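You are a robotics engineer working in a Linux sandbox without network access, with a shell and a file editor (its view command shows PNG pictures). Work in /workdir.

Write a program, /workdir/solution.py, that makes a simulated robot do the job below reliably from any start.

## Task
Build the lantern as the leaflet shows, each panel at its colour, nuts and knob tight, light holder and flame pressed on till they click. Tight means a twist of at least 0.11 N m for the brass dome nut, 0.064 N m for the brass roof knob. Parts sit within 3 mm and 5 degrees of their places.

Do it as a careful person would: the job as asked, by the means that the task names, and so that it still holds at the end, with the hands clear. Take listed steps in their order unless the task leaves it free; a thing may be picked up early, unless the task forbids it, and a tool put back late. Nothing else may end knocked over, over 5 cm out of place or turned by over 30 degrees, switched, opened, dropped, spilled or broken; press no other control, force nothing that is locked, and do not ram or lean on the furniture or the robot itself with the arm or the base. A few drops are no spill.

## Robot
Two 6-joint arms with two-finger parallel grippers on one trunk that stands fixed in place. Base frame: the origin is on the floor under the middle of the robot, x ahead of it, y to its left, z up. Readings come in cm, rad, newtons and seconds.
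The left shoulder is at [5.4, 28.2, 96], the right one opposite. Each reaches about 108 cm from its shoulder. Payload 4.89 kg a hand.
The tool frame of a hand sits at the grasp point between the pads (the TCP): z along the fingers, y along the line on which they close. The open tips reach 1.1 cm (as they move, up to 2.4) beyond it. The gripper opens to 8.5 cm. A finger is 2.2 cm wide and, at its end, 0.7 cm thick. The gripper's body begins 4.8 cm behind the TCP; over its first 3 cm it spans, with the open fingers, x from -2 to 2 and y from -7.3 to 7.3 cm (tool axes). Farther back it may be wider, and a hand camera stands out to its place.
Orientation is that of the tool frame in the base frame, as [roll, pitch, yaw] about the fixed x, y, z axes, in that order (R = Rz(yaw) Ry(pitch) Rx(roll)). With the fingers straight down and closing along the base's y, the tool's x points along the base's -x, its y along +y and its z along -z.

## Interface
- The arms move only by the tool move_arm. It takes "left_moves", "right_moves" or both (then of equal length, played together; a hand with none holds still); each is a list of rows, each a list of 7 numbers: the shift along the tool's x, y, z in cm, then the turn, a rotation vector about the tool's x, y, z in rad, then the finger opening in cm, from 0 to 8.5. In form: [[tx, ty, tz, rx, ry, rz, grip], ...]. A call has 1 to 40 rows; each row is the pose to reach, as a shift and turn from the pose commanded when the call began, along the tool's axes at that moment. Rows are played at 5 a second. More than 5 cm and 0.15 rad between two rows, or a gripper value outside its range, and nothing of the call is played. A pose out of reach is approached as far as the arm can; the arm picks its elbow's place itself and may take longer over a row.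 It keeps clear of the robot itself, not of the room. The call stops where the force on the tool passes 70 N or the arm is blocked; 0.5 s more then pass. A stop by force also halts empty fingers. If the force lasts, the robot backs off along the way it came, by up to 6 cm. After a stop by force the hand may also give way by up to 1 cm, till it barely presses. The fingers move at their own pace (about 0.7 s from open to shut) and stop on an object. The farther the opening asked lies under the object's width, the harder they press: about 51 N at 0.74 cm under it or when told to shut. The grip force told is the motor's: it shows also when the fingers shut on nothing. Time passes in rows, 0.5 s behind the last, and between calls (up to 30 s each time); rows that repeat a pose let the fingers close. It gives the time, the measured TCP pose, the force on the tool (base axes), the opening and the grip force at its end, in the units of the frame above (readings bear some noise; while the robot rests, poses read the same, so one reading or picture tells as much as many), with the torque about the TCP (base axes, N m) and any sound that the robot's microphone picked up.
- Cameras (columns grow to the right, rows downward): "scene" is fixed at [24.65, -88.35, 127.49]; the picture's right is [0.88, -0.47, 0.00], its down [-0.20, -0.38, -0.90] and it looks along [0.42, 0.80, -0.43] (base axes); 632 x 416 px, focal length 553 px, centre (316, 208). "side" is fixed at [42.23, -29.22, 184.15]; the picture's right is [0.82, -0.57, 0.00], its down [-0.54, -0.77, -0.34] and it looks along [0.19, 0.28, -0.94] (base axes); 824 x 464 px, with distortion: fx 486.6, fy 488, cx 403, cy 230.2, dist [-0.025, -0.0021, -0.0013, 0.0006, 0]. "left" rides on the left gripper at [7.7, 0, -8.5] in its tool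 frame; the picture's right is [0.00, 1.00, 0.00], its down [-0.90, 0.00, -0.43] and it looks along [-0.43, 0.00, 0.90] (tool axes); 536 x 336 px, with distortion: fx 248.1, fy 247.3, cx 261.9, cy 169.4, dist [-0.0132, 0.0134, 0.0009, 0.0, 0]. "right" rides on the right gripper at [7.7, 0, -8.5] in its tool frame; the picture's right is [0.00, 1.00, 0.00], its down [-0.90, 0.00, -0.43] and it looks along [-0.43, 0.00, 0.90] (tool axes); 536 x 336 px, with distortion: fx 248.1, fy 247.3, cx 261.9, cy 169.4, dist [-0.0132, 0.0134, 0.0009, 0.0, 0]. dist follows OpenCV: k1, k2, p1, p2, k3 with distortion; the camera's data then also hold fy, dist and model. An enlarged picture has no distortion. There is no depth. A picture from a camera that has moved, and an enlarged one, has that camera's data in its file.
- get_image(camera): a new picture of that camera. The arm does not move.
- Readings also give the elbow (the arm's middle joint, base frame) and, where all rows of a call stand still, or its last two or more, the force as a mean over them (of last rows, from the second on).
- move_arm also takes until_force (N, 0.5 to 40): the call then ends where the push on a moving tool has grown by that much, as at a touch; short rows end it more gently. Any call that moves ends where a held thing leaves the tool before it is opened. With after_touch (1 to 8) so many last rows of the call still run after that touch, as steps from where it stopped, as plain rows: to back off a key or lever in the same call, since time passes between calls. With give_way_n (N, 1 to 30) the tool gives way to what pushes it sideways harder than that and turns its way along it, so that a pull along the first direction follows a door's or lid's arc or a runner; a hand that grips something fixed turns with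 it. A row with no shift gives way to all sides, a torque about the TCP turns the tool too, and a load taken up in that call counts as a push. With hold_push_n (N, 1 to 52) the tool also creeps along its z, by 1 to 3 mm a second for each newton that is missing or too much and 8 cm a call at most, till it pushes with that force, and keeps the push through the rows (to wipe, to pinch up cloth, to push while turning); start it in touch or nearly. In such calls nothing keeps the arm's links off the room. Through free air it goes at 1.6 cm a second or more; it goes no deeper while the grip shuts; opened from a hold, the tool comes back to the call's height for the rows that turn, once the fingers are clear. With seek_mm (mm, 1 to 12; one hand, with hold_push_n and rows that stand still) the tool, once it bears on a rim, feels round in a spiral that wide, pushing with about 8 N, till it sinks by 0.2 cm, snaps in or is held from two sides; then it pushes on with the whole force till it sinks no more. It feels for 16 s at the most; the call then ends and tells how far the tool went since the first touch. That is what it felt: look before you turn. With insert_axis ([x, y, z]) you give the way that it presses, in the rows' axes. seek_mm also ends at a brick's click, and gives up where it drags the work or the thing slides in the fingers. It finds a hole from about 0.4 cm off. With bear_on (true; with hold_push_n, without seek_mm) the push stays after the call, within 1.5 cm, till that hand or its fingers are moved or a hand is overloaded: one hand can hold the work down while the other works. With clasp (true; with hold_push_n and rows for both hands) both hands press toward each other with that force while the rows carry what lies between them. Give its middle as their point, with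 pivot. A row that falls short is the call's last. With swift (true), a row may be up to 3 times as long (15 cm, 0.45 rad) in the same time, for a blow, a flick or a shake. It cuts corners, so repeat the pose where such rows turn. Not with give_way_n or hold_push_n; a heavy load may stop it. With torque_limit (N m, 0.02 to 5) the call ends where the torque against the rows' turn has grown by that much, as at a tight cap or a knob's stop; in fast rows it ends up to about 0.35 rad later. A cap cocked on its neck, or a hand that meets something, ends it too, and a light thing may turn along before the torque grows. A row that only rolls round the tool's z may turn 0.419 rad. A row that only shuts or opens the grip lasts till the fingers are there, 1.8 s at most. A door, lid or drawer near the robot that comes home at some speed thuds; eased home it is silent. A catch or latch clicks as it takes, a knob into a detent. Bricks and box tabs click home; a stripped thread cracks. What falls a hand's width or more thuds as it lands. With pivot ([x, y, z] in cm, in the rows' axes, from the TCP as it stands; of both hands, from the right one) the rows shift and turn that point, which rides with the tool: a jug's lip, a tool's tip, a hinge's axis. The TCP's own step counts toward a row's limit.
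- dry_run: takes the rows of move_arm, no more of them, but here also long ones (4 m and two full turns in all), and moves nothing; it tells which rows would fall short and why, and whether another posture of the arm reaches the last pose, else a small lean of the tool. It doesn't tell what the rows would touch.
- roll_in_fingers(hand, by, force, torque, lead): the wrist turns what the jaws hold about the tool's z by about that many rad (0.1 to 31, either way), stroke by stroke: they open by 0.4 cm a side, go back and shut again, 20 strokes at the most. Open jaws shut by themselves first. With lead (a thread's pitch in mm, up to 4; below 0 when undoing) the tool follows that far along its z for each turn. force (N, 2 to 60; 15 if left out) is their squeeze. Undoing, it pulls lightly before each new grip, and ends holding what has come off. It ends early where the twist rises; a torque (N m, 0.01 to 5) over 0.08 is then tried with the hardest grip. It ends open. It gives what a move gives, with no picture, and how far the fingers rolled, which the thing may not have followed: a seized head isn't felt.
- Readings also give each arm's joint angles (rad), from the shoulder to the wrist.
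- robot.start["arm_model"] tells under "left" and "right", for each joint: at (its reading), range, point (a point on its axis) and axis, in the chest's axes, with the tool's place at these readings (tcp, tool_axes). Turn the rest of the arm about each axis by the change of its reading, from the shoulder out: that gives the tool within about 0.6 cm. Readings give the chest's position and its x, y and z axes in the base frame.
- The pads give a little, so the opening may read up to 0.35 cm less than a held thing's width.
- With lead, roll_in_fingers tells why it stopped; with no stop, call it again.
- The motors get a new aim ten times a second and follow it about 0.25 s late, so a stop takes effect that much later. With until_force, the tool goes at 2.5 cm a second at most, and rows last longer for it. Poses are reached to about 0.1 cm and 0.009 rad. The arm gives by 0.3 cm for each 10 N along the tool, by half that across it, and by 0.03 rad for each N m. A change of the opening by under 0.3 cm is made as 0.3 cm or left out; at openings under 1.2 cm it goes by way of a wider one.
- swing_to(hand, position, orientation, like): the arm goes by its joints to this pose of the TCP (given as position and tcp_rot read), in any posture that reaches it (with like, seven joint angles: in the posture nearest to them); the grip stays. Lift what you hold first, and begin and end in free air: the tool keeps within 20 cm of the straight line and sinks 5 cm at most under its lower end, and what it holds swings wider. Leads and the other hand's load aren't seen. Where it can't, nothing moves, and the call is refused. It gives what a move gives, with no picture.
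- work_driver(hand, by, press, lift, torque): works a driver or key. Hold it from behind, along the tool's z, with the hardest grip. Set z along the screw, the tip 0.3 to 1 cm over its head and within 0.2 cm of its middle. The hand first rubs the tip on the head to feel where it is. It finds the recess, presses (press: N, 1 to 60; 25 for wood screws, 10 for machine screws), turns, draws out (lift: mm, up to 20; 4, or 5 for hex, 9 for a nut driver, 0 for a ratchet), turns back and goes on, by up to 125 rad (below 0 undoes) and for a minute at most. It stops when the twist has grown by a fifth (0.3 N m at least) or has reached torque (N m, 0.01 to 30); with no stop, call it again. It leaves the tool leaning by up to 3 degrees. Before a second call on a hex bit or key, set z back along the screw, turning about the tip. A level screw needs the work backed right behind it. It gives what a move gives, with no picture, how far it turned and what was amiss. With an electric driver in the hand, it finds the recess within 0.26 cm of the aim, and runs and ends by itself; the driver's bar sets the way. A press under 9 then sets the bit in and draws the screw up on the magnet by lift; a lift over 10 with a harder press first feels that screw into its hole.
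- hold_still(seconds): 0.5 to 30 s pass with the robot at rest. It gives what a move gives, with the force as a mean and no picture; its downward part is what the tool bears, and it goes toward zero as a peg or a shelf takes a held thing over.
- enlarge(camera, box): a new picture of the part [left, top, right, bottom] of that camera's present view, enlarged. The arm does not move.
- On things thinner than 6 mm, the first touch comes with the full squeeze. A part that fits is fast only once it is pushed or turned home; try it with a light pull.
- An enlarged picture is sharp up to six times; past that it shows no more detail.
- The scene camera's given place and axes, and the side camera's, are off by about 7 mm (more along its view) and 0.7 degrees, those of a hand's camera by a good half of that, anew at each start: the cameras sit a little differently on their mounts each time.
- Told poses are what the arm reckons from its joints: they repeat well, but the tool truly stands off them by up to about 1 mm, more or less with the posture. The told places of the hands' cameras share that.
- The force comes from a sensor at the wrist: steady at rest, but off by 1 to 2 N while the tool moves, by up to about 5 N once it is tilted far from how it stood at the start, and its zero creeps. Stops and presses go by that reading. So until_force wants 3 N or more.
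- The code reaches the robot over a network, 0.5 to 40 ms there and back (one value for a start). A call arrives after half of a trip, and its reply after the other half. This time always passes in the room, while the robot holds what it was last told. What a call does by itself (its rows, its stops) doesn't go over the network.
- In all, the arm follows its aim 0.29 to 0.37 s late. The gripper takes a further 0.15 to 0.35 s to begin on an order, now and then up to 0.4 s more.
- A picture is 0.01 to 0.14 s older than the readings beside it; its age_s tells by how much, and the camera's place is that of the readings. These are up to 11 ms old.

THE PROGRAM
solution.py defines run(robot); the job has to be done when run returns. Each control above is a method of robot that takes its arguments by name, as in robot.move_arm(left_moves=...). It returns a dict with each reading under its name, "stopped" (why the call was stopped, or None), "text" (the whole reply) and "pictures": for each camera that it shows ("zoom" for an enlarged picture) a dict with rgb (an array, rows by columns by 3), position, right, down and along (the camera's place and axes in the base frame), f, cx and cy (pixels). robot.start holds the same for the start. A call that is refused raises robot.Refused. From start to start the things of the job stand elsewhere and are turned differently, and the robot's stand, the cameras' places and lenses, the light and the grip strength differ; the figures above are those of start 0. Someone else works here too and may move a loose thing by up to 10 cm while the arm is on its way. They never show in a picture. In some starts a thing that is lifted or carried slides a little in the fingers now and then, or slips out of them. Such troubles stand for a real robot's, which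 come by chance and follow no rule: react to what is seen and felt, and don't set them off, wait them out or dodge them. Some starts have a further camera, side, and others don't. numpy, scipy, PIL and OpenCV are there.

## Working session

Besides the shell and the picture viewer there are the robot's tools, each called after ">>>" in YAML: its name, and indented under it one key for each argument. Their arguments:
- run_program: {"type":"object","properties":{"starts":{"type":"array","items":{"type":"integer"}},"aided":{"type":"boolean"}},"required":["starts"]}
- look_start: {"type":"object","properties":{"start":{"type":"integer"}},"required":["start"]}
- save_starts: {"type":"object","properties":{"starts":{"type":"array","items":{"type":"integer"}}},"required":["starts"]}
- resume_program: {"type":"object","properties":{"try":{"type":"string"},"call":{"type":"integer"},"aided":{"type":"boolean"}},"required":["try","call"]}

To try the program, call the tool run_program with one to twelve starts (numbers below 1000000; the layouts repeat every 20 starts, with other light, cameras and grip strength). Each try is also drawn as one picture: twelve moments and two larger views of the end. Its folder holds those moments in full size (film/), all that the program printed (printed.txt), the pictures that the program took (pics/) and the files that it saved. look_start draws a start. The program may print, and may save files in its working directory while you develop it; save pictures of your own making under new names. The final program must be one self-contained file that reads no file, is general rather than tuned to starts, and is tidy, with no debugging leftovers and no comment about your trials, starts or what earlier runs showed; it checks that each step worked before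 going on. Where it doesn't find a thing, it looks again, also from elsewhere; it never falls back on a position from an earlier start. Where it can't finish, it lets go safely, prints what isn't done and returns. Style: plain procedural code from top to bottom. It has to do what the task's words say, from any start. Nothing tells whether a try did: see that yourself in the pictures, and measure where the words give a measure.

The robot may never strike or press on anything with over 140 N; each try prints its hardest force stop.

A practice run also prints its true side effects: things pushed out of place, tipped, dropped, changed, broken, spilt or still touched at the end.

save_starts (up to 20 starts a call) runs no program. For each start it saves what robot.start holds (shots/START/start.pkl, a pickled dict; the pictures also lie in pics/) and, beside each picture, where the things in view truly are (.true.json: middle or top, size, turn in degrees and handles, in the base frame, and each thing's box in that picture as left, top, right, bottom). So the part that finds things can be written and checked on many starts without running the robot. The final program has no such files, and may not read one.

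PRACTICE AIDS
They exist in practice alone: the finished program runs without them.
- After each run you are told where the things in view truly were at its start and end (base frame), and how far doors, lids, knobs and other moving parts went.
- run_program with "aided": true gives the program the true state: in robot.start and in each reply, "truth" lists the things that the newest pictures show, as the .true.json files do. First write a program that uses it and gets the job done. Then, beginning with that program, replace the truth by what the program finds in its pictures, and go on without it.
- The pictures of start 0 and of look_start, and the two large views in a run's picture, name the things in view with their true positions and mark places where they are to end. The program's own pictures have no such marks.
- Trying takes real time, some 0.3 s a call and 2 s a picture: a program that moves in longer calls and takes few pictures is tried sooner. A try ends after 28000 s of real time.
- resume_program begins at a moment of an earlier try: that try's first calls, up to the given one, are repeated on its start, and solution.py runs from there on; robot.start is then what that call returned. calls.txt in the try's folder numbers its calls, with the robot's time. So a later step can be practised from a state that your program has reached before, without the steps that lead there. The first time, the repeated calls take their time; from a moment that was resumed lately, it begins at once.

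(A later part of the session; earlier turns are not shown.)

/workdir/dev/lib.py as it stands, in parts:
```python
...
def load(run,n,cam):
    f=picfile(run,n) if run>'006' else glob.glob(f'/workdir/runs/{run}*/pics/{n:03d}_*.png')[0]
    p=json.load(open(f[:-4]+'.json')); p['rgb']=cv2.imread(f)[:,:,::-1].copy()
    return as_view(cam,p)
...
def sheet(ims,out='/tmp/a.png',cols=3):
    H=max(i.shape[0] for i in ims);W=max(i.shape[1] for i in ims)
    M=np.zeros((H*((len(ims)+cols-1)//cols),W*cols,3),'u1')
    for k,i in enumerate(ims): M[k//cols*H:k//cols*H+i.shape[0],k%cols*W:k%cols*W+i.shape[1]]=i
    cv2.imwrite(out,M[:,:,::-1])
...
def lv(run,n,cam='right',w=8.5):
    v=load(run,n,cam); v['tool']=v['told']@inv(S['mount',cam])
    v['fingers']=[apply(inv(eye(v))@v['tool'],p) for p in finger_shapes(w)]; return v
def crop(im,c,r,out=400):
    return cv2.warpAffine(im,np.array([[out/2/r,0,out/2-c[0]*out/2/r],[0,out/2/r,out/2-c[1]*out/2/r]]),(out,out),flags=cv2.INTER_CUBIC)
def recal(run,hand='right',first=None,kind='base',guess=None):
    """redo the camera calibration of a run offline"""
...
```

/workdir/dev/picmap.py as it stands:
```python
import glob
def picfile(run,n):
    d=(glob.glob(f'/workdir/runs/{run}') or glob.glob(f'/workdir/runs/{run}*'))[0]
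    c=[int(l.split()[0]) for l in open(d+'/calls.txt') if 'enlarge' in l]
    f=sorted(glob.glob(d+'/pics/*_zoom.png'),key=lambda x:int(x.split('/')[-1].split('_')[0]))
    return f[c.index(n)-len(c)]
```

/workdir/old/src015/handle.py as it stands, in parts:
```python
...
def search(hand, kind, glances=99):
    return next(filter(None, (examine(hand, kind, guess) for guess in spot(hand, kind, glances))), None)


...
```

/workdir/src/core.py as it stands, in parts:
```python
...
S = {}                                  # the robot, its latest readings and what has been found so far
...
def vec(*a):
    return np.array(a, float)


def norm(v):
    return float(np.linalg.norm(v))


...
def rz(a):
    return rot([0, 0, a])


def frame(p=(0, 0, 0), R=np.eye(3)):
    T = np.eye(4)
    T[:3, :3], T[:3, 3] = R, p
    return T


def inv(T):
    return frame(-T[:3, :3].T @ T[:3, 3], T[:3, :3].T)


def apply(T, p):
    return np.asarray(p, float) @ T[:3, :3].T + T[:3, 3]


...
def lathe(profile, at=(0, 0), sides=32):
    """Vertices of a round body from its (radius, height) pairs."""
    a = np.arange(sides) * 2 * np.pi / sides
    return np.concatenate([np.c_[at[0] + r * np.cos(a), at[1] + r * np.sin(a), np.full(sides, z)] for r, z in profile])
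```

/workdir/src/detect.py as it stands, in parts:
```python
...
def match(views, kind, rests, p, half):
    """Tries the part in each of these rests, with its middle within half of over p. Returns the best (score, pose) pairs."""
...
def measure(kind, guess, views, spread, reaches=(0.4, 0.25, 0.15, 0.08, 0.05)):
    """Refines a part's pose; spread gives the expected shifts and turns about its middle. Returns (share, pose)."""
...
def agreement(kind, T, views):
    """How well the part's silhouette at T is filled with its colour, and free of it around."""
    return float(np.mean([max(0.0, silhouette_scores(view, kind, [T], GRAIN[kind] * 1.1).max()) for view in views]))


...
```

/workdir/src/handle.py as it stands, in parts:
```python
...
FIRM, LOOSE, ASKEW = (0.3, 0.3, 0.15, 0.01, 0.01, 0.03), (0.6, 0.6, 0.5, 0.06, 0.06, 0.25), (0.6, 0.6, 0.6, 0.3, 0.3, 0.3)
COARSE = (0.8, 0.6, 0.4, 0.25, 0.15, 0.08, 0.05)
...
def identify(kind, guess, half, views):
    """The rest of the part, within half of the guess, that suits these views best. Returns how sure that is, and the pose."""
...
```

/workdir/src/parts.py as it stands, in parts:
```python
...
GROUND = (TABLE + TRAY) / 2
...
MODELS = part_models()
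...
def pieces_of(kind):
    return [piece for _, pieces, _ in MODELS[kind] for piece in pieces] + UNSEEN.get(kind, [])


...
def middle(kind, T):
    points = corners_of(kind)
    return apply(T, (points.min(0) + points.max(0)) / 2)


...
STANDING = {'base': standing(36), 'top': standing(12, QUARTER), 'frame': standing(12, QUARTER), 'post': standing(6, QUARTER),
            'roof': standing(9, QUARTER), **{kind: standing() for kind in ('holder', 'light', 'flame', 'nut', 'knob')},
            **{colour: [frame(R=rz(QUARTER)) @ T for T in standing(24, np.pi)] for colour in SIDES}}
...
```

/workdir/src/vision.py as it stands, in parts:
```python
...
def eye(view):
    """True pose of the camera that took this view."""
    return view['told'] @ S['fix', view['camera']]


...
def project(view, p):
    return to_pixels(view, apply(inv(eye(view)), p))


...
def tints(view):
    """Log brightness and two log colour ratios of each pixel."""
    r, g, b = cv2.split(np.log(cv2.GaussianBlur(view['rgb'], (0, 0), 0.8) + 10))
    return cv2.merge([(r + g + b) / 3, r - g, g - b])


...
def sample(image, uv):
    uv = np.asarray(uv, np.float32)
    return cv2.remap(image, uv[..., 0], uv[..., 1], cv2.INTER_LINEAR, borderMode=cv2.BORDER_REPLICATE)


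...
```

```bash
cd /workdir && sed -n 1,200p dev/x6.py | grep -n -i "push\|RESULT\|L(" | cut -c1-220 | head -20; grep -h "EDGE" runs/027*/log.txt | cut -c12-170 | head -70
```

```text
9:            print('GAVE UP',name,e); L('GAVE UP',name,e); CAP[1]=S['now']['time']+300
19:PAR={'push':28,'lean':0.0,'extra':0.2}; RND=random.Random(0)
24:        across, tilt = level(bearing(far - near)), np.arcsin(np.clip((far[2] + 0.65 - floor) / 8.5, 0.08, 0.6))
28:            grips += [(2 * tilt + 0.3 * abs(near[2] - floor) + 0.25 * abs(along), frame(centre, R) @ tips_at(1.1*abs(np.sin(lean))*UP+0.55*np.sign(lean)*level(bearing(across)+a), bearing(across) + a, lean, 8.5))
32:    side = np.sign(G[2, 1]); push=PAR['push']
33:    across, tilt = level(bearing(side * G[:3, 1])), np.arcsin(abs(G[2, 1]))
39:    run=0.013*push+(PAR['extra'] if abs(along-PANEL_HEIGHT/2)<1.5 else 0.1); PAR['along']=along-PANEL_HEIGHT/2; PAR['near']=near[2]+corner; PAR['far']=far[2]+corner
42:            for d,a in zip(np.interp(k,(7,17,39),(0,run,run+0.25)),np.interp(k,(0,5,18,39),(0,-0.0014*push,-0.0014*push,turn)))]
46:    txt='TRIAL push %d lean %.2f extra %.1f along %.0f near %.1f far %.1f %s at %s z0 %s'%(PAR['push'],PAR['lean'],PAR['extra'],PAR['along'],PAR['near'],PAR['far'],hand[0],middle(kind,T).round(0),tips())
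48:    r=play(hand, poses[:20], hold_push_n=PAR['push'] + f0); txt+=' | w %.2f %s F%s'%(opening(hand),tips(),force(hand).round(0))+(' STOP' if r['stopped'] else '')
51:        r=play(hand, poses[20:], hold_push_n=PAR['push'] + f0); txt+=' | w %.2f %s F%s'%(opening(hand),tips(),force(hand).round(0))+(' STOP' if r['stopped'] else '')
52:    play(hand,[S['aim',hand]]*6,hold_push_n=max(1,6+f0)); txt+=' | w %.2f %s F%s'%(opening(hand),tips(),force(hand).round(0))
56:    across = level(bearing(G[:3, 1]))
60:    PAR.update(push=RND.choice((18,28,38)),lean=RND.choice((0.0,0.25)),extra=RND.choice((0.2,0.9)),txt=None)
63:        if PAR['txt']: L(PAR['txt'],'=> FAIL',e)
65:    if PAR['txt']: L(PAR['txt'],'=> OK w %.2f'%opening(carrier())); PAR['edge']=True
68:    L('rock_off w %.2f'%opening(hand),force(hand))
70:    finally: L('ROCKED w %.2f'%opening(hand),force(hand),force(OTHER[hand]),'taker w %.2f'%opening(OTHER[hand]))
79:    travel(hand,G); part_with(hand); set_fingers(hand,2.0); L('DROPPED',colour,p)
80:def trial(colour,goals,D):
```

```bash
cd /workdir && grep -h "TRIAL" runs/027*/log.txt | python3 -c "
import sys,re
for l in sys.stdin:
    m=re.search(r'TRIAL (.*?) at \[(.*?)\]',l)
    print(m[1].replace('push ','').replace('lean ','l').replace('extra ','e').replace('along ','a'),m[2],' '.join(re.findall(r'w (\d\.\d+)',l)),l.split('=>')[1][:24].strip())
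" | sort -k6,6 -k1,1 | cut -c1-120
```

```text
18 l0.00 e0.2 a0 near -0.0 far -0.1 l 82.  5. 74. 8.57 8.64 8.64 8.64 OK w 8.64
28 l0.25 e0.9 a-1 near -0.2 far 0.0 l 72.  8. 74. 8.57 8.60 8.60 7.65 OK w 7.65
28 l0.25 e0.9 a-3 near -0.2 far 2.3 l 82. -1. 76. 8.35 8.64 8.47 FAIL the fingers did no
28 l0.00 e0.9 a3 near -0.3 far -0.0 l 81.  3. 74. 8.60 8.60 8.57 FAIL the fingers did no
28 l0.25 e0.2 a-3 near -0.3 far -0.4 l 75.  3. 74. 8.57 8.67 8.64 8.64 OK w 8.64
28 l0.25 e0.9 a0 near -0.3 far -0.1 l 79. 24. 75. 8.33 8.70 8.67 FAIL the fingers did no
38 l0.25 e0.9 a0 near -0.4 far -0.2 l 65. -7. 75. 8.23 8.76 8.67 7.60 OK w 7.60
18 l0.25 e0.9 a-4 near 0.0 far 0.0 l 87.  0. 74. 8.57 8.57 8.53 FAIL the fingers did no
18 l0.25 e0.9 a0 near 0.0 far -0.1 l 76. 27. 75. 8.57 8.70 8.64 FAIL the fingers did no
18 l0.25 e0.9 a1 near 0.0 far 0.1 l 93.  1. 74. 8.55 8.55 8.55 7.63 OK w 7.63
28 l0.00 e0.9 a-3 near 0.0 far 0.1 l 64. -2. 74. 8.57 8.64 8.64 8.64 OK w 8.64
28 l0.25 e0.2 a-1 near 0.0 far 0.1 r 94.  0. 74. 8.67 8.67 8.61 7.68 OK w 7.68
38 l0.00 e0.9 a-3 near 0.0 far 0.5 l 66. -4. 75. 8.32 8.76 8.61 FAIL the fingers did no
38 l0.00 e0.9 a0 near 0.0 far 0.4 l 82. 13. 75. 8.24 8.80 8.68 7.63 OK w 7.63
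38 l0.00 e0.9 a0 near 0.0 far 2.2 l 72.  1. 76. 8.17 8.76 8.71 7.60 OK w 7.60
18 l0.00 e0.9 a-0 near 0.1 far 0.4 l 88. 21. 75. 8.48 8.68 8.60 FAIL the fingers did no
18 l0.00 e0.9 a-0 near 0.1 far 0.7 l 97. 10. 75. 8.47 8.44 8.47 7.63 OK w 7.63
18 l0.00 e0.9 a3 near 0.1 far 2.2 l 69. -2. 76. 8.40 8.61 8.53 FAIL the fingers did no
28 l0.00 e0.9 a-0 near 0.1 far 0.4 l 84. 16. 75. 8.28 8.77 8.64 FAIL the fingers did no
28 l0.00 e0.9 a-0 near 0.1 far 0.7 l 95. 13. 75. 8.29 8.64 8.64 7.63 OK w 7.63
28 l0.00 e0.9 a3 near 0.1 far 0.9 l 60. 12. 75. 8.67 8.67 8.64 FAIL the fingers did no
38 l0.00 e0.2 a0 near 0.1 far 0.4 l 87. 18. 75. 8.24 8.80 8.68 7.63 OK w 7.63
38 l0.00 e0.9 a-0 near 0.1 far 0.2 l 92.  1. 74. 8.55 8.55 8.55 FAIL the fingers did no
38 l0.25 e0.9 a3 near 0.1 far 2.2 l 67. -4. 76. 8.13 8.80 8.76 FAIL the blue slipped o
18 l0.00 e0.2 a0 near 0.2 far 0.4 l 84.  7. 74. 8.57 8.64 8.64 8.64 OK w 8.64
28 l0.00 e0.9 a0 near 0.2 far 0.2 l 68. -8. 74. 8.68 8.68 8.64 FAIL the fingers did no
28 l0.25 e0.9 a-3 near 0.2 far 2.2 l 71. -1. 76. 8.32 8.80 8.77 7.63 OK w 7.63
28 l0.25 e0.9 a1 near 0.2 far 0.2 l 68. -6. 74. 8.55 8.64 8.60 7.64 OK w 7.64
38 l0.00 e0.2 a3 near 0.2 far 2.5 l 84.  2. 76. 8.16 8.71 8.71 7.63 OK w 7.63
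38 l0.00 e0.9 a-0 near 0.2 far 0.2 l 69.  5. 74. 8.57 8.68 8.64 8.64 OK w 8.64
38 l0.25 e0.9 a3 near 0.2 far 2.2 l 71. -7. 76. 8.15 8.68 8.68 7.63 OK w 7.63
38 l0.25 e0.9 a3 near 0.2 far 2.4 l 84.  6. 76. 8.21 8.59 8.59 FAIL the fingers did no
18 l0.00 e0.2 a0 near 0.3 far -0.6 l 72. 10. 75. 8.60 8.67 8.60 FAIL the fingers did no
18 l0.00 e0.2 a0 near 0.3 far 0.4 l 69.  4. 74. 8.57 8.64 8.64 8.64 OK w 8.64
18 l0.00 e0.9 a-0 near 0.3 far 0.8 l 83.  9. 75. 8.35 8.76 8.73 7.63 OK w 7.63
18 l0.25 e0.9 a1 near 0.3 far 1.6 l 61.  7. 75. 8.67 8.64 8.57 7.68 OK w 7.68
28 l0.00 e0.2 a-0 near 0.3 far 0.2 l 78. -4. 74. 8.57 8.63 8.63 8.63 OK w 8.63
28 l0.00 e0.9 a-0 near 0.3 far 0.5 l 93. 16. 75. 8.29 8.73 8.61 7.63 OK w 7.63
28 l0.00 e0.9 a0 near 0.3 far 0.8 l 81.  8. 75. 8.29 8.79 8.73 FAIL the fingers did no
28 l0.25 e0.9 a-1 near 0.3 far 0.4 l 68. -4. 74. 8.60 8.64 8.60 FAIL the fingers did no
28 l0.25 e0.9 a-3 near 0.3 far 1.8 l 75.  8. 75. 8.67 8.67 8.53 FAIL the fingers did no
28 l0.25 e0.9 a-4 near 0.3 far 0.9 l 74.  1. 75. 8.69 8.69 8.69 FAIL the fingers did no
38 l0.25 e0.2 a3 near 0.3 far 2.3 l 73. -8. 76. 8.51 8.60 8.57 FAIL the fingers did no
18 l0.00 e0.9 a-0 near 0.4 far 0.3 l 80.  6. 74. 8.57 8.64 8.64 8.64 OK w 8.64
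18 l0.00 e0.9 a-3 near 0.4 far 1.5 l 79. -0. 76. 8.55 8.61 8.61 8.61 OK w 8.61
18 l0.00 e0.9 a0 near 0.4 far 0.5 l 64. -6. 75. 8.55 8.64 8.64 8.64 OK w 8.64
18 l0.25 e0.2 a-1 near 0.4 far 1.4 l 77.  7. 75. 8.67 8.63 8.61 FAIL the fingers did no
18 l0.25 e0.9 a-3 near 0.4 far 2.3 l 71. -4. 76. 8.32 8.80 8.71 7.69 OK w 7.69
28 l0.00 e0.9 a-3 near 0.4 far 0.4 l 76. 10. 75. 8.57 8.67 8.67 8.67 OK w 8.67
28 l0.25 e0.9 a-1 near 0.4 far 0.5 l 74.  6. 75. 8.57 8.64 8.64 8.64 OK w 8.64
28 l0.25 e0.9 a0 near 0.4 far 0.2 l 60. -7. 76. 8.23 8.80 8.63 FAIL the fingers did no
38 l0.00 e0.2 a-0 near 0.4 far 1.6 l 61.  5. 75. 8.67 8.67 8.64 FAIL the fingers did no
38 l0.00 e0.9 a0 near 0.4 far 0.1 l 84. 17. 75. 8.32 8.77 8.57 FAIL the fingers did no
38 l0.00 e0.9 a0 near 0.4 far 0.2 l 90.  4. 75. 8.27 8.68 8.72 7.60 OK w 7.60
18 l0.00 e0.9 a-3 near 0.5 far 1.2 l 74.  3. 75. 8.68 8.68 8.64 FAIL the yellow slipped
18 l0.00 e0.9 a0 near 0.5 far 0.3 l 72. -3. 76. 8.51 8.77 8.68 FAIL the fingers did no
18 l0.25 e0.2 a-1 near 0.5 far 0.5 l 66. -4. 75. 8.55 8.64 8.64 8.64 OK w 8.64
18 l0.25 e0.9 a0 near 0.5 far 0.0 l 89.  8. 75. 8.48 8.72 8.60 FAIL the fingers did no
28 l0.00 e0.9 a0 near 0.5 far 2.7 l 73.  6. 76. 8.48 8.67 8.61 FAIL the fingers did no
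28 l0.25 e0.9 a2 near 0.5 far 0.5 l 74. -7. 75. 8.67 8.73 8.64 FAIL the fingers did no
38 l0.25 e0.9 a0 near 0.5 far 0.7 l 81.  5. 75. 8.21 8.79 8.73 7.63 OK w 7.63
18 l0.00 e0.2 a3 near 0.6 far 0.4 l 62.  8. 75. 8.43 8.70 8.64 7.65 OK w 7.65
18 l0.00 e0.9 a3 near 0.6 far 0.4 l 62.  6. 75. 8.57 8.77 8.67 7.68 OK w 7.68
18 l0.00 e0.9 a3 near 0.6 far 1.0 l 68. 12. 75. 8.68 8.68 8.64 7.69 OK w 7.69
18 l0.25 e0.2 a-1 near 0.6 far 1.4 l 71.  5. 75. 8.67 8.64 8.60 FAIL the fingers did no
18 l0.25 e0.2 a-3 near 0.6 far 0.6 l 70.  7. 75. 8.60 8.64 8.64 8.64 OK w 8.64
28 l0.00 e0.2 a-3 near 0.6 far 0.3 l 73.  6. 75. 8.30 8.77 8.64 7.65 OK w 7.65
28 l0.00 e0.9 a3 near 0.6 far 1.0 l 67.  4. 75. 8.68 8.68 8.64 FAIL the fingers did no
28 l0.25 e0.2 a-0 near 0.6 far 0.6 l 72. 11. 75. 8.56 8.64 8.64 8.64 OK w 8.64
38 l0.00 e0.2 a-0 near 0.6 far 1.1 l 79.  1. 75. 8.69 8.76 8.69 FAIL the fingers did no
38 l0.00 e0.2 a0 near 0.6 far 2.2 l 59. 17. 76. 8.43 8.64 8.64 FAIL the fingers did no
38 l0.25 e0.9 a-0 near 0.6 far 0.3 l 88. 14. 75. 8.27 8.81 8.81 8.53 OK w 8.53
38 l0.25 e0.9 a-1 near 0.6 far 0.8 l 66. -1. 75. 8.69 8.72 8.69 FAIL the blue slipped o
38 l0.25 e0.9 a-3 near 0.6 far 0.4 l 86. -8. 75. 8.28 8.80 8.68 FAIL the fingers did no
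18 l0.00 e0.2 a-3 near 0.7 far 0.3 l 67. -3. 75. 8.53 8.63 8.61 7.60 OK w 7.60
18 l0.00 e0.2 a3 near 0.7 far -0.5 l 59. 14. 75. 8.53 8.77 8.60 FAIL the fingers did no
18 l0.00 e0.2 a3 near 0.7 far 1.2 l 68. 11. 75. 8.55 8.64 8.64 8.64 OK w 8.64
18 l0.25 e0.9 a-0 near 0.7 far 0.5 l 91. 18. 75. 8.53 8.76 8.61 FAIL the fingers did no
28 l0.00 e0.9 a-0 near 0.7 far 2.0 l 68.  6. 76. 8.24 8.79 8.76 7.63 OK w 7.63
38 l0.00 e0.2 a-0 near 0.7 far 2.0 l 72.  7. 76. 8.21 8.79 8.79 7.68 OK w 7.68
38 l0.00 e0.2 a0 near 0.8 far -0.3 l 72. -9. 75. 8.35 8.80 8.77 FAIL the fingers did no
18 l0.00 e0.2 a-0 near 0.9 far 0.5 l 72.  4. 76. 8.40 8.72 8.56 FAIL the fingers did no
18 l0.00 e0.2 a-0 near 0.9 far 0.6 l 84. 12. 75. 8.41 8.76 8.67 7.60 OK w 7.60
18 l0.00 e0.9 a-0 near 0.9 far 0.6 l 64.  0. 75. 8.57 8.64 8.64 8.64 OK w 8.64
18 l0.25 e0.2 a-0 near 0.9 far -0.3 l 72. -7. 75. 8.68 8.68 8.51 FAIL the fingers did no
28 l0.00 e0.2 a-0 near 0.9 far 1.6 l 70. -4. 76. 8.69 8.76 8.69 FAIL the fingers did no
28 l0.00 e0.9 a3 near 0.9 far 2.1 r 69. 21. 76. 8.28 8.36 8.40 FAIL the fingers did no
28 l0.25 e0.2 a-3 near 0.9 far -0.5 l 69. -2. 75. 8.56 8.76 8.60 FAIL the fingers did no
28 l0.25 e0.9 a-1 near 0.9 far 1.4 l 76.  3. 76. 8.69 8.72 8.64 FAIL the yellow slipped
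38 l0.00 e0.9 a-3 near 0.9 far 0.8 l 70. -4. 76. 8.68 8.80 8.64 FAIL the fingers did no
38 l0.25 e0.2 a-1 near 0.9 far 1.1 l 77. 12. 75. 8.68 8.77 8.64 FAIL the fingers did no
38 l0.25 e0.9 a0 near 0.9 far -0.2 l 72. -3. 75. 8.28 8.80 8.68 7.63 OK w 7.63
28 l0.00 e0.2 a0 near 1.0 far 1.6 l 75. 12. 76. 8.68 8.64 8.56 FAIL the fingers did no
28 l0.25 e0.9 a-4 near 1.0 far 0.5 l 76. 13. 75. 8.56 8.68 8.68 8.68 OK w 8.68
38 l0.00 e0.2 a-3 near 1.0 far 0.8 l 79. -4. 76. 8.45 8.64 8.52 7.63 OK w 7.63
38 l0.00 e0.9 a3 near 1.0 far 0.6 l 77.  3. 75. 8.31 8.69 8.48 7.63 OK w 7.63
38 l0.25 e0.9 a-3 near 1.0 far 0.4 l 67.  2. 75. 8.36 8.68 8.55 FAIL the fingers did no
38 l0.25 e0.9 a-4 near 1.0 far 2.6 l 70.  7. 77. 8.44 8.67 8.57 FAIL the fingers did no
18 l0.00 e0.2 a-0 near 1.1 far 1.5 l 73.  2. 76. 8.69 8.69 8.60 7.68 OK w 7.68
18 l0.00 e0.9 a3 near 1.1 far 0.5 l 68. 10. 75. 8.56 8.60 8.56 FAIL the fingers did no
18 l0.25 e0.2 a1 near 1.1 far 1.7 l 74. 13. 76. 8.68 8.60 8.56 FAIL the fingers did no
28 l0.00 e0.2 a-0 near 1.1 far 1.3 l 83. -0. 75. 8.67 8.64 8.61 FAIL the fingers did no
28 l0.00 e0.2 a3 near 1.1 far -0.1 l 68. -0. 75. 8.36 8.76 8.64 7.68 OK w 7.68
38 l0.00 e0.2 a-3 near 1.1 far 1.8 l 67.  2. 75. 8.68 8.64 8.60 FAIL the fingers did no
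38 l0.00 e0.9 a0 near 1.1 far 0.6 l 70.  8. 75. 8.64 8.60 8.56 FAIL the fingers did no
18 l0.00 e0.2 a-3 near 1.2 far 2.2 l 64. 12. 76. 8.43 8.64 8.60 7.65 OK w 7.65
18 l0.00 e0.9 a-3 near 1.2 far -0.4 l 70. -4. 75. 8.56 8.60 8.56 FAIL the fingers did no
18 l0.25 e0.9 a0 near 1.2 far 1.4 l 74. -4. 76. 8.64 8.60 8.57 FAIL the fingers did no
28 l0.00 e0.9 a0 near 1.2 far 1.0 l 74.  5. 75. 8.69 8.69 8.60 FAIL the fingers did no
28 l0.25 e0.2 a-0 near 1.2 far 0.6 l 83. 10. 76. 8.29 8.79 8.67 7.63 OK w 7.63
38 l0.00 e0.2 a-3 near 1.2 far 1.0 l 82.  8. 77. 8.40 8.64 8.56 FAIL the fingers did no
28 l0.25 e0.2 a0 near 1.3 far 1.5 l 81.  0. 75. 8.67 8.67 8.61 FAIL the fingers did no
28 l0.25 e0.9 a0 near 1.3 far 1.4 l 77. -4. 76. 8.69 8.69 8.69 FAIL the fingers did no
38 l0.25 e0.9 a-0 near 1.3 far 1.2 l 75. 17. 75. 8.68 8.80 8.68 FAIL the fingers did no
18 l0.25 e0.9 a0 near 1.4 far 1.5 l 78. -5. 76. 8.68 8.64 8.52 FAIL the fingers did no
38 l0.25 e0.2 a0 near 1.4 far 1.5 l 72. -4. 76. 8.68 8.68 8.60 FAIL the fingers did no
18 l0.25 e0.2 a0 near 1.5 far 1.5 l 76. -5. 76. 8.68 8.64 8.60 FAIL the fingers did no
18 l0.25 e0.9 a1 near 1.5 far 1.1 l 62.  1. 76. 8.55 8.61 8.61 8.61 OK w 8.61
28 l0.00 e0.9 a-3 near 1.5 far 0.6 l 80. -2. 76. 8.51 8.68 8.64 FAIL the fingers did no
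18 l0.00 e0.9 a0 near 1.6 far 0.2 l  58. -10.  76. 8.63 8.63 8.61 FAIL the fingers did no
38 l0.25 e0.9 a0 near 1.6 far 0.4 l 79. 10. 76. 8.32 8.72 8.48 FAIL the pink slipped o
18 l0.00 e0.2 a0 near 1.7 far 0.3 l 82. 11. 76. 8.52 8.60 8.56 FAIL the fingers did no
18 l0.00 e0.9 a0 near 1.7 far 1.9 l 79. -2. 77. 8.51 8.60 8.64 7.63 OK w 7.63
18 l0.25 e0.2 a-0 near 1.7 far 0.3 l 84. 12. 76. 8.52 8.60 8.56 FAIL the fingers did no
18 l0.25 e0.9 a0 near 1.7 far 0.2 l 72. 10. 76. 8.56 8.68 8.64 FAIL the fingers did no
38 l0.25 e0.9 a2 near 1.7 far 2.0 l 77. 14. 76. 8.28 8.72 8.56 FAIL the fingers did no
18 l0.00 e0.9 a0 near 1.8 far 0.4 l 61. -8. 76. 8.48 8.57 8.61 FAIL the fingers did no
28 l0.00 e0.9 a-0 near 1.8 far 0.5 l 85. -5. 76. 8.60 8.68 8.64 FAIL the fingers did no
38 l0.00 e0.9 a-3 near 1.8 far 1.8 r 79.  6. 77. 8.21 8.81 8.76 7.61 OK w 7.61
18 l0.00 e0.2 a-0 near 2.0 far 0.2 l 72. -5. 76. 8.51 8.77 8.64 FAIL the fingers did no
18 l0.00 e0.9 a-0 near 2.1 far 0.3 l 65. 23. 76. 8.48 8.64 8.64 FAIL the fingers did no
38 l0.00 e0.9 a-0 near 2.1 far 0.6 l 76.  8. 76. 8.35 8.64 8.47 FAIL the yellow slipped
38 l0.00 e0.9 a-0 near 2.3 far 0.8 l 72.  6. 76. 8.44 8.64 8.53 FAIL the fingers did no
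18 l0.25 e0.9 a0 near 2.4 far 0.7 l 69. 10. 76. 8.40 8.63 8.61 7.60 OK w 7.60
```

```bash
cd /workdir
cat dev/x7.py; tail -qn1 runs/029*/printed.txt | tr '\n' ';'; tail -qn1 runs/029*/calls.txt | cut -c1-14| tr '\n' ';'; cat build.sh
```

```text
NAMES='prep holder near light flame post0 post1 post2 post3 blue yellow pink green square frame nut0 nut1 nut2 nut3 roof knob'.split()
def job(first,last='knob',skip=(),most=900):
    for name,(_,step,*a) in list(zip(NAMES,JOB))[NAMES.index(first):NAMES.index(last)+1]:
        if name in skip: continue
        CAP[1]=S['now']['time']+most
        try: persist(globals()[step.__name__],*a)
        except (Trouble,StepUp) as e:
            print('GAVE UP',name,e); L('GAVE UP',name,e); CAP[1]=S['now']['time']+300
            if name in('prep','post0','post1','post2','post3','frame'): break
            if name=='holder': skip=(*skip,'near','light','flame')
            if name=='light': skip=(*skip,'flame')
            if name=='roof': skip=(*skip,'knob')
            try: persist(stand_clear)
            except (Trouble,StepUp): break
        checkpoint(name)
    CAP[1]=1e9
    persist(stand_clear)
PAR={'txt':None}; RND=random.Random(0)
_straddle=straddle
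def straddle(hand,kind,T):
    global PUSH
    z=apply(S['aim',hand],np.concatenate(hand_boxes(8.5)[:2]))[:,2].min(); PUSH=18 if z<74.4 else RND.choice((12,18,28))
    r=_straddle(hand,kind,T); G=tcp(hand)
    PAR['txt']='TRIAL edge %s push %d z0 %.2f slope %.3f along %.0f | w %.2f tips %s'%('table' if z<74.4 else 'tray',PUSH,z,np.arccos(abs(T[2,0])),apply(inv(T),G[:3,3])[2]-6,opening(hand),apply(G,[(0,s*4.3,1.06) for s in(1,-1)])[:,2])
    look(hand,apply(tcp(hand),(0,0,1)),6)
    return r
_scoop=scoop
def scoop(hand,kind,T,G):
    global set_fingers
    sf=set_fingers; PAR['txt']='TRIAL scoop %s t %.2f slope %.2f hi %.1f gap %.1f'%(hand[0],np.arccos(-G[2,2]),np.arccos(abs(T[2,0])),apply(T,corners_of(kind))[:,2].max()-.3,opening(hand))
    def sf1(h,w):
        M=tcp(h); e=min(apply(inv(M)@T,filled([corners_of(kind)])),key=lambda p:p[2]+9*(abs(p[0])>1.1))
        PAR['txt']+=' d %.1f tipz %.2f F%s'%(tip_reach(opening(h))-e[2],apply(M,np.concatenate(hand_boxes(opening(h))[:2]))[:,2].min(),force(h).round(0))
        look(h,apply(M,(0,0,2)),4); sf(h,w); PAR['txt']+=' | shut %.2f F%s'%(opening(h),force(h).round(0))
    set_fingers=sf1
    try: r=_scoop(hand,kind,T,G)
    finally: set_fingers=sf
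    PAR['txt']+=' | up %.2f'%opening(hand); look(hand)
    return r
_take=take
def take(kind,*a):
    PAR.update(txt=None)
    try: _take(kind,*a)
    except Trouble as e:
        if PAR['txt']: L(PAR['txt'],'=> FAIL',e)
        raise
    if PAR['txt']: L(PAR['txt'],'=> OK w %.2f'%opening(carrier()))
_strip2=by_strip
def by_strip(kind,P,views):
    if carrier():
        h=carrier(); T=tcp(h)@S['held',h][1]; L('  OFFBY',tcp(h)[:3,:3].T@(middle(kind,P)-middle(kind,T)),'rot',tcp(h)[:3,:3].T@rotvec(P[:3,:3]@T[:3,:3].T))
    return _strip2(kind,P,views)
_rock=rock_off
def rock_off(hand):
    L('rock_off w %.2f'%opening(hand),force(hand))
    try: _rock(hand)
    finally: L('ROCKED w %.2f'%opening(hand),force(hand),force(OTHER[hand]),'taker w %.2f'%opening(OTHER[hand]))
def drop(colour):
    hand=carrier(); H=S['held',hand][1]; tall=obstacles()
    for _ in range(300):
        p=S['leaflet']+(RND.uniform(-24,-7),RND.uniform(12,41),0); p[2]=TRAY+5.3
        P=frame(p,(S['aim',hand]@H)[:3,:3]); P=frame(p,rz(RND.uniform(-1.2,1.2))@flatten(P)[:3,:3]@rot([0,RND.choice((-.12,.12)),0]))
        G=P@inv(H)
        if reachable(hand,G,raised(G,8),spare=1.) and clearance(hand,G,3,tall)>2 and box_gap(corners_of(colour)[None],apply(inv(P),tall))>2: break
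    else: raise Trouble('no drop place')
    travel(hand,G); part_with(hand); set_fingers(hand,2.0); L('DROPPED',colour,p)
def trial(colour,goals,D):
    if not D:
        if not carrier(): fetch(colour,goals)
        drop(colour); D.append(1); raise Trouble('dropped')
    fetch(colour,goals)
    L('RECOVERED',colour,'attempt',S['attempt'])
def main(robot):
    begin(robot); RND.seed(int(np.asarray(robot.start['pictures']['scene']['rgb'],float).sum()))
    CAP[0]=2300
    job('prep','post3',skip=('light','flame'),most=350)
    for colour in ('blue','yellow','pink','green'):
        a=SIDES[colour]; goals=all_round(on_base(POST_TOP+.4,5*level(a),a),2)
        for n in range(6):
            CAP[1]=S['now']['time']+400
            try: persist(trial,colour,goals,[])
            except (Trouble,StepUp) as e:
                L('GAVE UP',colour,e); CAP[1]=S['now']['time']+200
                try: persist(stand_clear)
                except (Trouble,StepUp): return
                break
        else:
            CAP[1]=S['now']['time']+300
            try: persist(put_panel,colour)
            except (Trouble,StepUp): pass
calls 1095 cpu 195 real 3186;calls 1138 cpu 256 real 3085;calls 1043 cpu 454 real 2997;calls 1110 cpu 254 real 2972;calls 1139 cpu 227 real 2730;calls 1120 cpu 204 real 3093;calls 1103 cpu 216 real 3209;calls 1178 cpu 290 real 2984;calls 1076 cpu 219 real 3110;calls 1081 cpu 303 real 3198;calls 1119 cpu 233 real 3159;calls 1121 cpu 226 real 2939;1095 2301.6 s ;1138 2300.8 s ;1043 2307.8 s ;1110 2301.6 s ;1139 2315.3 s ;1120 2301.6 s ;1103 2301.1 s ;1178 2303.8 s ;1076 2301.3 s ;1081 2204.3 s ;1119 2302.0 s ;1121 2300.9 s ;#!/bin/bash
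# build.sh [dev main file]
cd /workdir; SRC="src/core.py src/motion.py src/vision.py src/parts.py src/detect.py src/handle.py src/steps.py"
if [ -n "$1" ]; then cat $SRC dev/wrap.py $1 > solution.py; else cat $SRC > solution.py; fi
python3 -m py_compile solution.py && (python3 -m pyflakes solution.py 2>/dev/null | head; wc -l solution.py)
```

```bash
cd /workdir && cat > /tmp/h1.py <<'EOF'
import os
os.environ['PARTS']='core motion vision parts detect handle steps'
exec(open('/workdir/dev/lib.py').read())
D={}
for s in range(96,108):
    run='031_start%d'%s
    sh=recal(run)
    c=[(int(l.split()[0]),float(l.split()[1])) for l in open(f'/workdir/runs/{run}/calls.txt') if 'enlarge' in l]
    D[s]={k:S[k] for k in (('fix','right'),('grey','right'),('mount','right'),'base','leaflet')}
    print(s,round(sh,2),' '.join(str(n) for n,t in c if 35<n<(100 if s!=104 else 160)))
pickle.dump(D,open('/tmp/cal31.pkl','wb'))
EOF
python3 /tmp/h1.py
```

```text
96 0.82 37 40 42 44 46 49 53 57 58 60 91 94
97 0.85 37 40 42 44 46 49 53 57 58 60 81 84 86 89 91 93 95 96 99
98 0.82 37 40 42 44 46 49 54 58 59 61 84 87 89 92 94 96 98 99
99 0.85 37 40 42 44 46 49 54 58 59 61 85 88 97
100 0.8 37 40 42 44 46 49 54 58 59 61 91 94 96 99
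101 0.81 37 40 42 44 46 49 55 59 60 62 91 94
102 0.82 37 40 42 44 46 49 53 57 58 60 80 83 85 88 90 92 94 95 98
103 0.85 37 40 42 44 46 49 53 57 58 60 67 70 72 75 77 80 82 84 87 89 91 93 95 97 99
104 0.78 37 40 42 44 46 49 55 64 67 69 72 74 76 78 81 85 89 90 92 121 124 126 129 149 152 154 157
105 0.83 37 40 42 44 46 49 55 59 60 62 87 90 92 95 98
106 0.84 37 40 42 44 46 49 56 60 61 63 94 98
107 0.83 37 40 42 44 46 49 54 58 59 61 83 86 88 91 93 95 97 98
```

```bash
cd /workdir && cat > /tmp/h2.py <<'EOF'
import os
os.environ['PARTS']='core motion vision parts detect handle steps'
exec(open('/workdir/dev/lib.py').read())
D=pickle.load(open('/tmp/cal31.pkl','rb'))
S.update(built=[],things={},done=[],attempt=0,tried=[])
CASES=[(s,(44,46),'up') for s in range(96,108)]+[(s,p,'upB') for s,p in {96:(91,94),97:(81,84),98:(84,87),99:(85,88),100:(91,94),101:(91,94),102:(80,83),105:(87,90),106:(94,98),107:(83,86)}.items()]+[(104,(76,78),'down'),(104,(126,129),'downB'),(104,(154,157),'downB')]
def cases():
    for s,p,name in CASES:
        S.update(D[s]); V=[lv('031_start%d'%s,n) for n in p]
        yield s,name,V,vec(*V[0]['tool'][:2,3],S['base'][2,3]+1.8 if 'B' in name else GROUND)
if __name__=='__main__':
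  ims=[]
  for s,name,V,p in cases():
    T=match(V,'holder',STANDING['holder'],p,2.2)[0][1]
    sh,T=measure('holder',T,V,LOOSE,COARSE)
    out=[]
    for v in V:
        radii=np.arange(0.9,2.11,0.1)
        P=np.array([lathe([(r,1.35)],sides=36) for r in radii])
        l=sample(tints(v),project(v,apply(T,P)))[...,0]
        out.append('%.2f/%.2f/%.2f'%(np.median(np.ptp(l,axis=0)),np.median(np.ptp(l[6:],axis=0)),np.median(np.abs(np.diff(l,2,axis=0)).max(0))))
        ims.append(crop(v['rgb'].astype('u1'),project(v,middle('holder',T)),3*v['f']/norm(eye(v)[:3,3]-T[:3,3]),128))
    print(s,name,'%.2f'%sh,T[2,3].round(2),'ag %.2f'%agreement('holder',T,V),*out)
  sheet(ims,cols=10)
EOF
python3 /tmp/h2.py
```

```text
96 up 0.93 74.9 ag 0.87 0.78/0.78/0.80 0.55/0.55/0.62
97 up 0.93 74.65 ag 0.83 1.14/1.12/1.10 0.68/0.68/0.93
98 up 0.87 74.7 ag 0.87 0.97/0.95/1.03 0.59/0.59/0.82
99 up 0.89 74.69 ag 0.88 0.98/0.95/0.84 0.62/0.61/0.89
100 up 0.92 74.67 ag 0.87 0.94/0.91/0.82 0.55/0.55/0.74
101 up 0.85 74.63 ag 0.88 1.03/1.02/0.92 0.61/0.60/0.90
102 up 0.92 74.72 ag 0.86 0.89/0.88/0.79 0.56/0.55/0.72
103 up 0.92 74.62 ag 0.87 1.07/1.04/1.15 0.59/0.59/0.68
104 up 0.94 74.83 ag 0.87 0.75/0.75/0.72 0.48/0.47/0.62
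105 up 0.88 74.59 ag 0.88 1.04/1.00/0.80 0.63/0.63/0.75
106 up 0.77 74.64 ag 0.68 1.03/1.01/0.82 0.66/0.66/0.95
107 up 0.71 74.52 ag 0.83 0.96/0.92/0.71 0.58/0.58/0.83
96 upB 0.72 76.15 ag 0.89 0.73/0.58/0.60 1.02/0.93/0.96
97 upB 0.42 75.47 ag 0.88 0.71/0.59/0.47 1.45/1.40/0.92
98 upB 0.67 75.92 ag 0.88 0.84/0.65/0.58 0.95/0.91/0.96
99 upB 0.70 75.91 ag 0.89 0.84/0.80/0.95 1.07/0.99/1.26
100 upB 0.73 75.91 ag 0.88 0.72/0.67/0.84 0.97/0.94/0.66
101 upB 0.68 75.87 ag 0.89 0.90/0.82/0.87 1.15/1.05/1.38
102 upB 0.68 76.03 ag 0.89 0.79/0.64/0.53 1.06/0.99/0.95
105 upB 0.67 75.79 ag 0.89 0.91/0.86/1.06 1.08/1.02/1.13
106 upB 0.58 75.68 ag 0.89 0.82/0.77/1.04 1.03/0.96/1.19
107 upB 0.71 75.93 ag 0.88 0.88/0.65/0.61 1.02/0.97/0.97
104 down 0.80 74.76 ag 0.85 0.04/0.02/0.01 0.18/0.10/0.03
104 downB 0.61 75.91 ag 0.88 0.07/0.03/0.01 0.08/0.04/0.02
104 downB 0.62 75.96 ag 0.88 0.07/0.04/0.02 0.09/0.05/0.01
```

View /tmp/a.png

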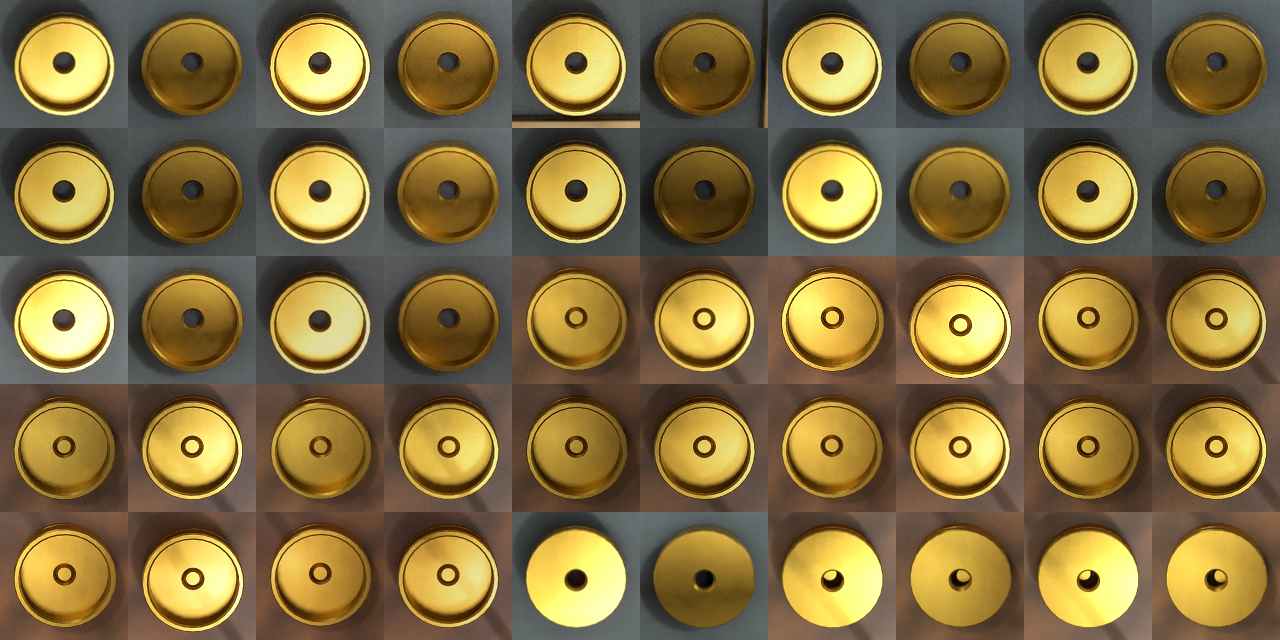

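```bash
cd /workdir && cat > /tmp/h3.py <<'EOF'
__name__='x'
exec(open('/tmp/h2.py').read())
old=MODELS['holder']; new=[('brass',[lathe([(2.26,0.05),(2.26,1.3)])],[]),old[1]]; plain=new[:1]
for s,name,V,p in cases():
    o=[]
    for M in (old,new,plain):
        MODELS['holder']=M
        sc,T=match(V,'holder',STANDING['holder'],p,2.2)[0]
        sh,T=measure('holder',T,V,*((FIRM,) if 'B' in name else (LOOSE,COARSE)))
        if M is old: T0=T
        o.append('sc %.2f sh %.2f z%.2f t%.1f d%s'%(sc,sh,T[2,3],np.degrees(np.arccos(T[2,2])),(100*(T-T0)[:2,3]).round()))
    print(s,name,' | '.join(o))
EOF
python3 /tmp/h3.py
```

```text
96 up sc 0.87 sh 0.93 z74.90 t1.8 d[0. 0.] | sc 0.82 sh 0.48 z74.36 t1.4 d[19. -3.] | sc 0.82 sh 0.51 z74.36 t1.0 d[19. -4.]
97 up sc 0.86 sh 0.93 z74.65 t1.2 d[0. 0.] | sc 0.82 sh 0.48 z74.21 t1.0 d[17. -2.] | sc 0.82 sh 0.50 z74.21 t1.0 d[17. -2.]
98 up sc 0.89 sh 0.87 z74.70 t1.8 d[0. 0.] | sc 0.85 sh 0.71 z74.68 t1.3 d[2. 1.] | sc 0.85 sh 0.51 z74.20 t1.0 d[19. -2.]
99 up sc 0.88 sh 0.89 z74.69 t0.9 d[0. 0.] | sc 0.84 sh 0.77 z74.75 t2.2 d[0. 2.] | sc 0.84 sh 0.46 z74.24 t0.5 d[17. -3.]
100 up sc 0.89 sh 0.92 z74.67 t2.2 d[0. 0.] | sc 0.85 sh 0.84 z74.68 t1.8 d[ 1. -0.] | sc 0.85 sh 0.55 z74.22 t0.5 d[17. -5.]
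101 up sc 0.89 sh 0.85 z74.63 t1.1 d[0. 0.] | sc 0.84 sh 0.81 z74.68 t1.8 d[1. 2.] | sc 0.84 sh 0.53 z74.23 t0.5 d[16. -2.]
102 up sc 0.87 sh 0.92 z74.72 t1.4 d[0. 0.] | sc 0.84 sh 0.42 z74.23 t0.9 d[19. -3.] | sc 0.84 sh 0.45 z74.22 t1.0 d[19. -2.]
103 up sc 0.90 sh 0.92 z74.62 t2.0 d[0. 0.] | sc 0.86 sh 0.83 z74.62 t1.0 d[ 1. -1.] | sc 0.86 sh 0.48 z74.14 t0.8 d[18. -2.]
104 up sc 0.87 sh 0.94 z74.83 t2.7 d[0. 0.] | sc 0.83 sh 0.72 z74.83 t1.5 d[ 1. -1.] | sc 0.83 sh 0.56 z74.30 t0.8 d[21. -5.]
105 up sc 0.88 sh 0.88 z74.59 t1.3 d[0. 0.] | sc 0.85 sh 0.73 z74.64 t2.1 d[1. 2.] | sc 0.85 sh 0.55 z74.20 t0.8 d[14. -4.]
106 up sc 0.70 sh 0.77 z74.64 t1.5 d[0. 0.] | sc 0.66 sh 0.46 z74.23 t1.0 d[16.  1.] | sc 0.66 sh 0.48 z74.22 t0.8 d[16.  2.]
107 up sc 0.84 sh 0.71 z74.52 t2.4 d[0. 0.] | sc 0.80 sh 0.49 z74.22 t0.6 d[11.  2.] | sc 0.80 sh 0.52 z74.22 t0.7 d[11.  2.]
96 upB sc 0.89 sh 0.72 z76.07 t0.0 d[0. 0.] | sc 0.87 sh 0.84 z76.08 t0.0 d[ 0. -0.] | sc 0.87 sh 0.90 z76.08 t0.0 d[ 1. -0.]
97 upB sc 0.87 sh 0.72 z75.88 t0.1 d[0. 0.] | sc 0.84 sh 0.90 z75.89 t0.0 d[0. 0.] | sc 0.84 sh 0.95 z75.90 t0.0 d[0. 0.]
98 upB sc 0.90 sh 0.68 z75.86 t0.1 d[0. 0.] | sc 0.86 sh 0.86 z75.86 t0.0 d[ 0. -0.] | sc 0.86 sh 0.93 z75.86 t0.0 d[ 0. -0.]
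99 upB sc 0.90 sh 0.71 z75.91 t0.0 d[0. 0.] | sc 0.87 sh 0.87 z75.92 t0.0 d[ 0. -0.] | sc 0.87 sh 0.93 z75.92 t0.1 d[ 0. -0.]
100 upB sc 0.89 sh 0.72 z75.91 t0.1 d[0. 0.] | sc 0.86 sh 0.85 z75.92 t0.0 d[-0. -0.] | sc 0.86 sh 0.89 z75.93 t0.0 d[-0. -0.]
101 upB sc 0.90 sh 0.69 z75.87 t0.0 d[0. 0.] | sc 0.87 sh 0.87 z75.87 t0.0 d[ 0. -0.] | sc 0.87 sh 0.93 z75.87 t0.0 d[ 0. -0.]
102 upB sc 0.90 sh 0.67 z75.96 t0.0 d[0. 0.] | sc 0.87 sh 0.78 z75.97 t0.0 d[1. 0.] | sc 0.87 sh 0.82 z75.97 t0.0 d[1. 0.]
105 upB sc 0.90 sh 0.68 z75.78 t0.1 d[0. 0.] | sc 0.87 sh 0.88 z75.79 t0.0 d[ 0. -0.] | sc 0.87 sh 0.96 z75.79 t0.0 d[ 0. -0.]
106 upB sc 0.89 sh 0.41 z75.68 t0.0 d[0. 0.] | sc 0.85 sh 0.85 z75.95 t0.0 d[-4. 11.] | sc 0.85 sh 0.90 z75.95 t0.0 d[-4. 11.]
107 upB sc 0.90 sh 0.67 z75.86 t0.1 d[0. 0.] | sc 0.87 sh 0.86 z75.87 t0.0 d[ 0. -0.] | sc 0.87 sh 0.93 z75.87 t0.0 d[ 0. -0.]
104 down sc 0.86 sh 0.80 z74.76 t3.2 d[0. 0.] | sc 0.82 sh 0.61 z74.77 t2.6 d[ 1. -0.] | sc 0.82 sh 0.71 z74.77 t2.4 d[ 1. -0.]
104 downB sc 0.88 sh 0.53 z75.91 t0.0 d[0. 0.] | sc 0.86 sh 0.77 z75.92 t0.0 d[0. 0.] | sc 0.86 sh 0.91 z75.92 t0.0 d[0. 0.]
104 downB sc 0.88 sh 0.55 z75.95 t0.1 d[0. 0.] | sc 0.86 sh 0.75 z75.96 t0.0 d[-0. -0.] | sc 0.86 sh 0.88 z75.96 t0.0 d[-0. -0.]
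```

```bash
cd /workdir && cat > /tmp/p3.py <<'EOF'
import sys,re,glob,collections
import numpy as np
D=collections.defaultdict(list)
for d in sorted(glob.glob('runs/02[35]*')):
    L=open(d+'/log.txt').read().split('\n')
    for i,l in enumerate(L):
        m=re.search(r' (put_\w+|square_posts)\s*(\w*)$',l)
        if m and '!!' not in l: cur=m[1][4:]
        if '-> seems_unmoved' in l: D[cur].append(float(re.search(r'sh (\S+)',L[i-1])[1]))
        if re.search(r'\d find_lantern$',l) and 'meas' in L[i+1]: D['find '+L[i+1].split()[4]].append(float(re.search(r'sh (\S+)',L[i+1])[1]))
for k,v in D.items(): print(k,len(v),np.percentile(v,(0,5,10,25,50,100)).round(2))
EOF
python3 /tmp/p3.py; cat > /tmp/r2.py <<'EOF'
import os
os.environ['PARTS']='core motion vision parts detect handle steps'
exec(open('/workdir/dev/lib.py').read())
run='031_start106'; recal(run)
H=frame((0,0,5.3),np.diag([-1.,1,-1]))
def hv(n):
    v=lv(run,n,w=2.4); v['fingers']+=[apply(inv(eye(v))@v['tool']@H,p) for p in pieces_of('roof')]; return v
T0=frame((79.4,-12.5,87.8),rz(0.01))
for n in (1100,1219,1341):
    s,T=measure('top',T0,[hv(n)],FIRM); print(n,round(s,2),T[:3,3])
for p in ((1212,1215),(1334,1337)):
    V=[hv(n) for n in p]
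    s,T=measure('top',T0,V,FIRM); print(p,round(s,2),T[:3,3])
    s,T=measure('top',T0,V,LOOSE,COARSE); print('  loose',round(s,2),T[:3,3])
    s,T=identify('top',T0,11,V); print('  ident',round(s,2),T[:3,3],measure('top',T,V,FIRM)[0])
EOF
python3 /tmp/r2.py
```

```text
find base 169 [0.1  0.79 0.8  0.82 0.85 1.  ]
holder 24 [0.81 0.82 0.84 0.88 0.88 0.89]
post 96 [0.75 0.8  0.81 0.81 0.83 0.87]
panel 95 [0.6  0.75 0.76 0.78 0.81 1.  ]
nut 92 [0.41 0.49 0.51 0.58 0.67 1.  ]
find top 76 [0.57 0.65 0.69 0.72 0.78 0.95]
roof 25 [0.64 0.73 0.74 0.75 0.78 0.92]
knob 19 [0.69 0.71 0.73 0.74 0.78 0.99]
light 12 [0.85 0.86 0.86 0.88 0.88 0.89]
flame 10 [0.85 0.85 0.85 0.85 0.86 0.86]
1100 0.87 [ 79.442 -12.579  87.761]
1219 0.56 [ 79.438 -12.537  87.752]
1341 0.55 [ 79.383 -12.603  87.718]
(1212, 1215) 0.37 [ 79.366 -12.509  87.797]
  loose 0.39 [ 79.921 -12.506  87.805]
  ident 0.0 [ 79.4 -12.5  87.8] 0.36787354946136475
(1334, 1337) 0.37 [ 79.197 -12.57   87.799]
  loose 0.36 [ 79.152 -12.559  87.826]
  ident 0.0 [ 79.4 -12.5  87.8] 0.3748132288455963
```

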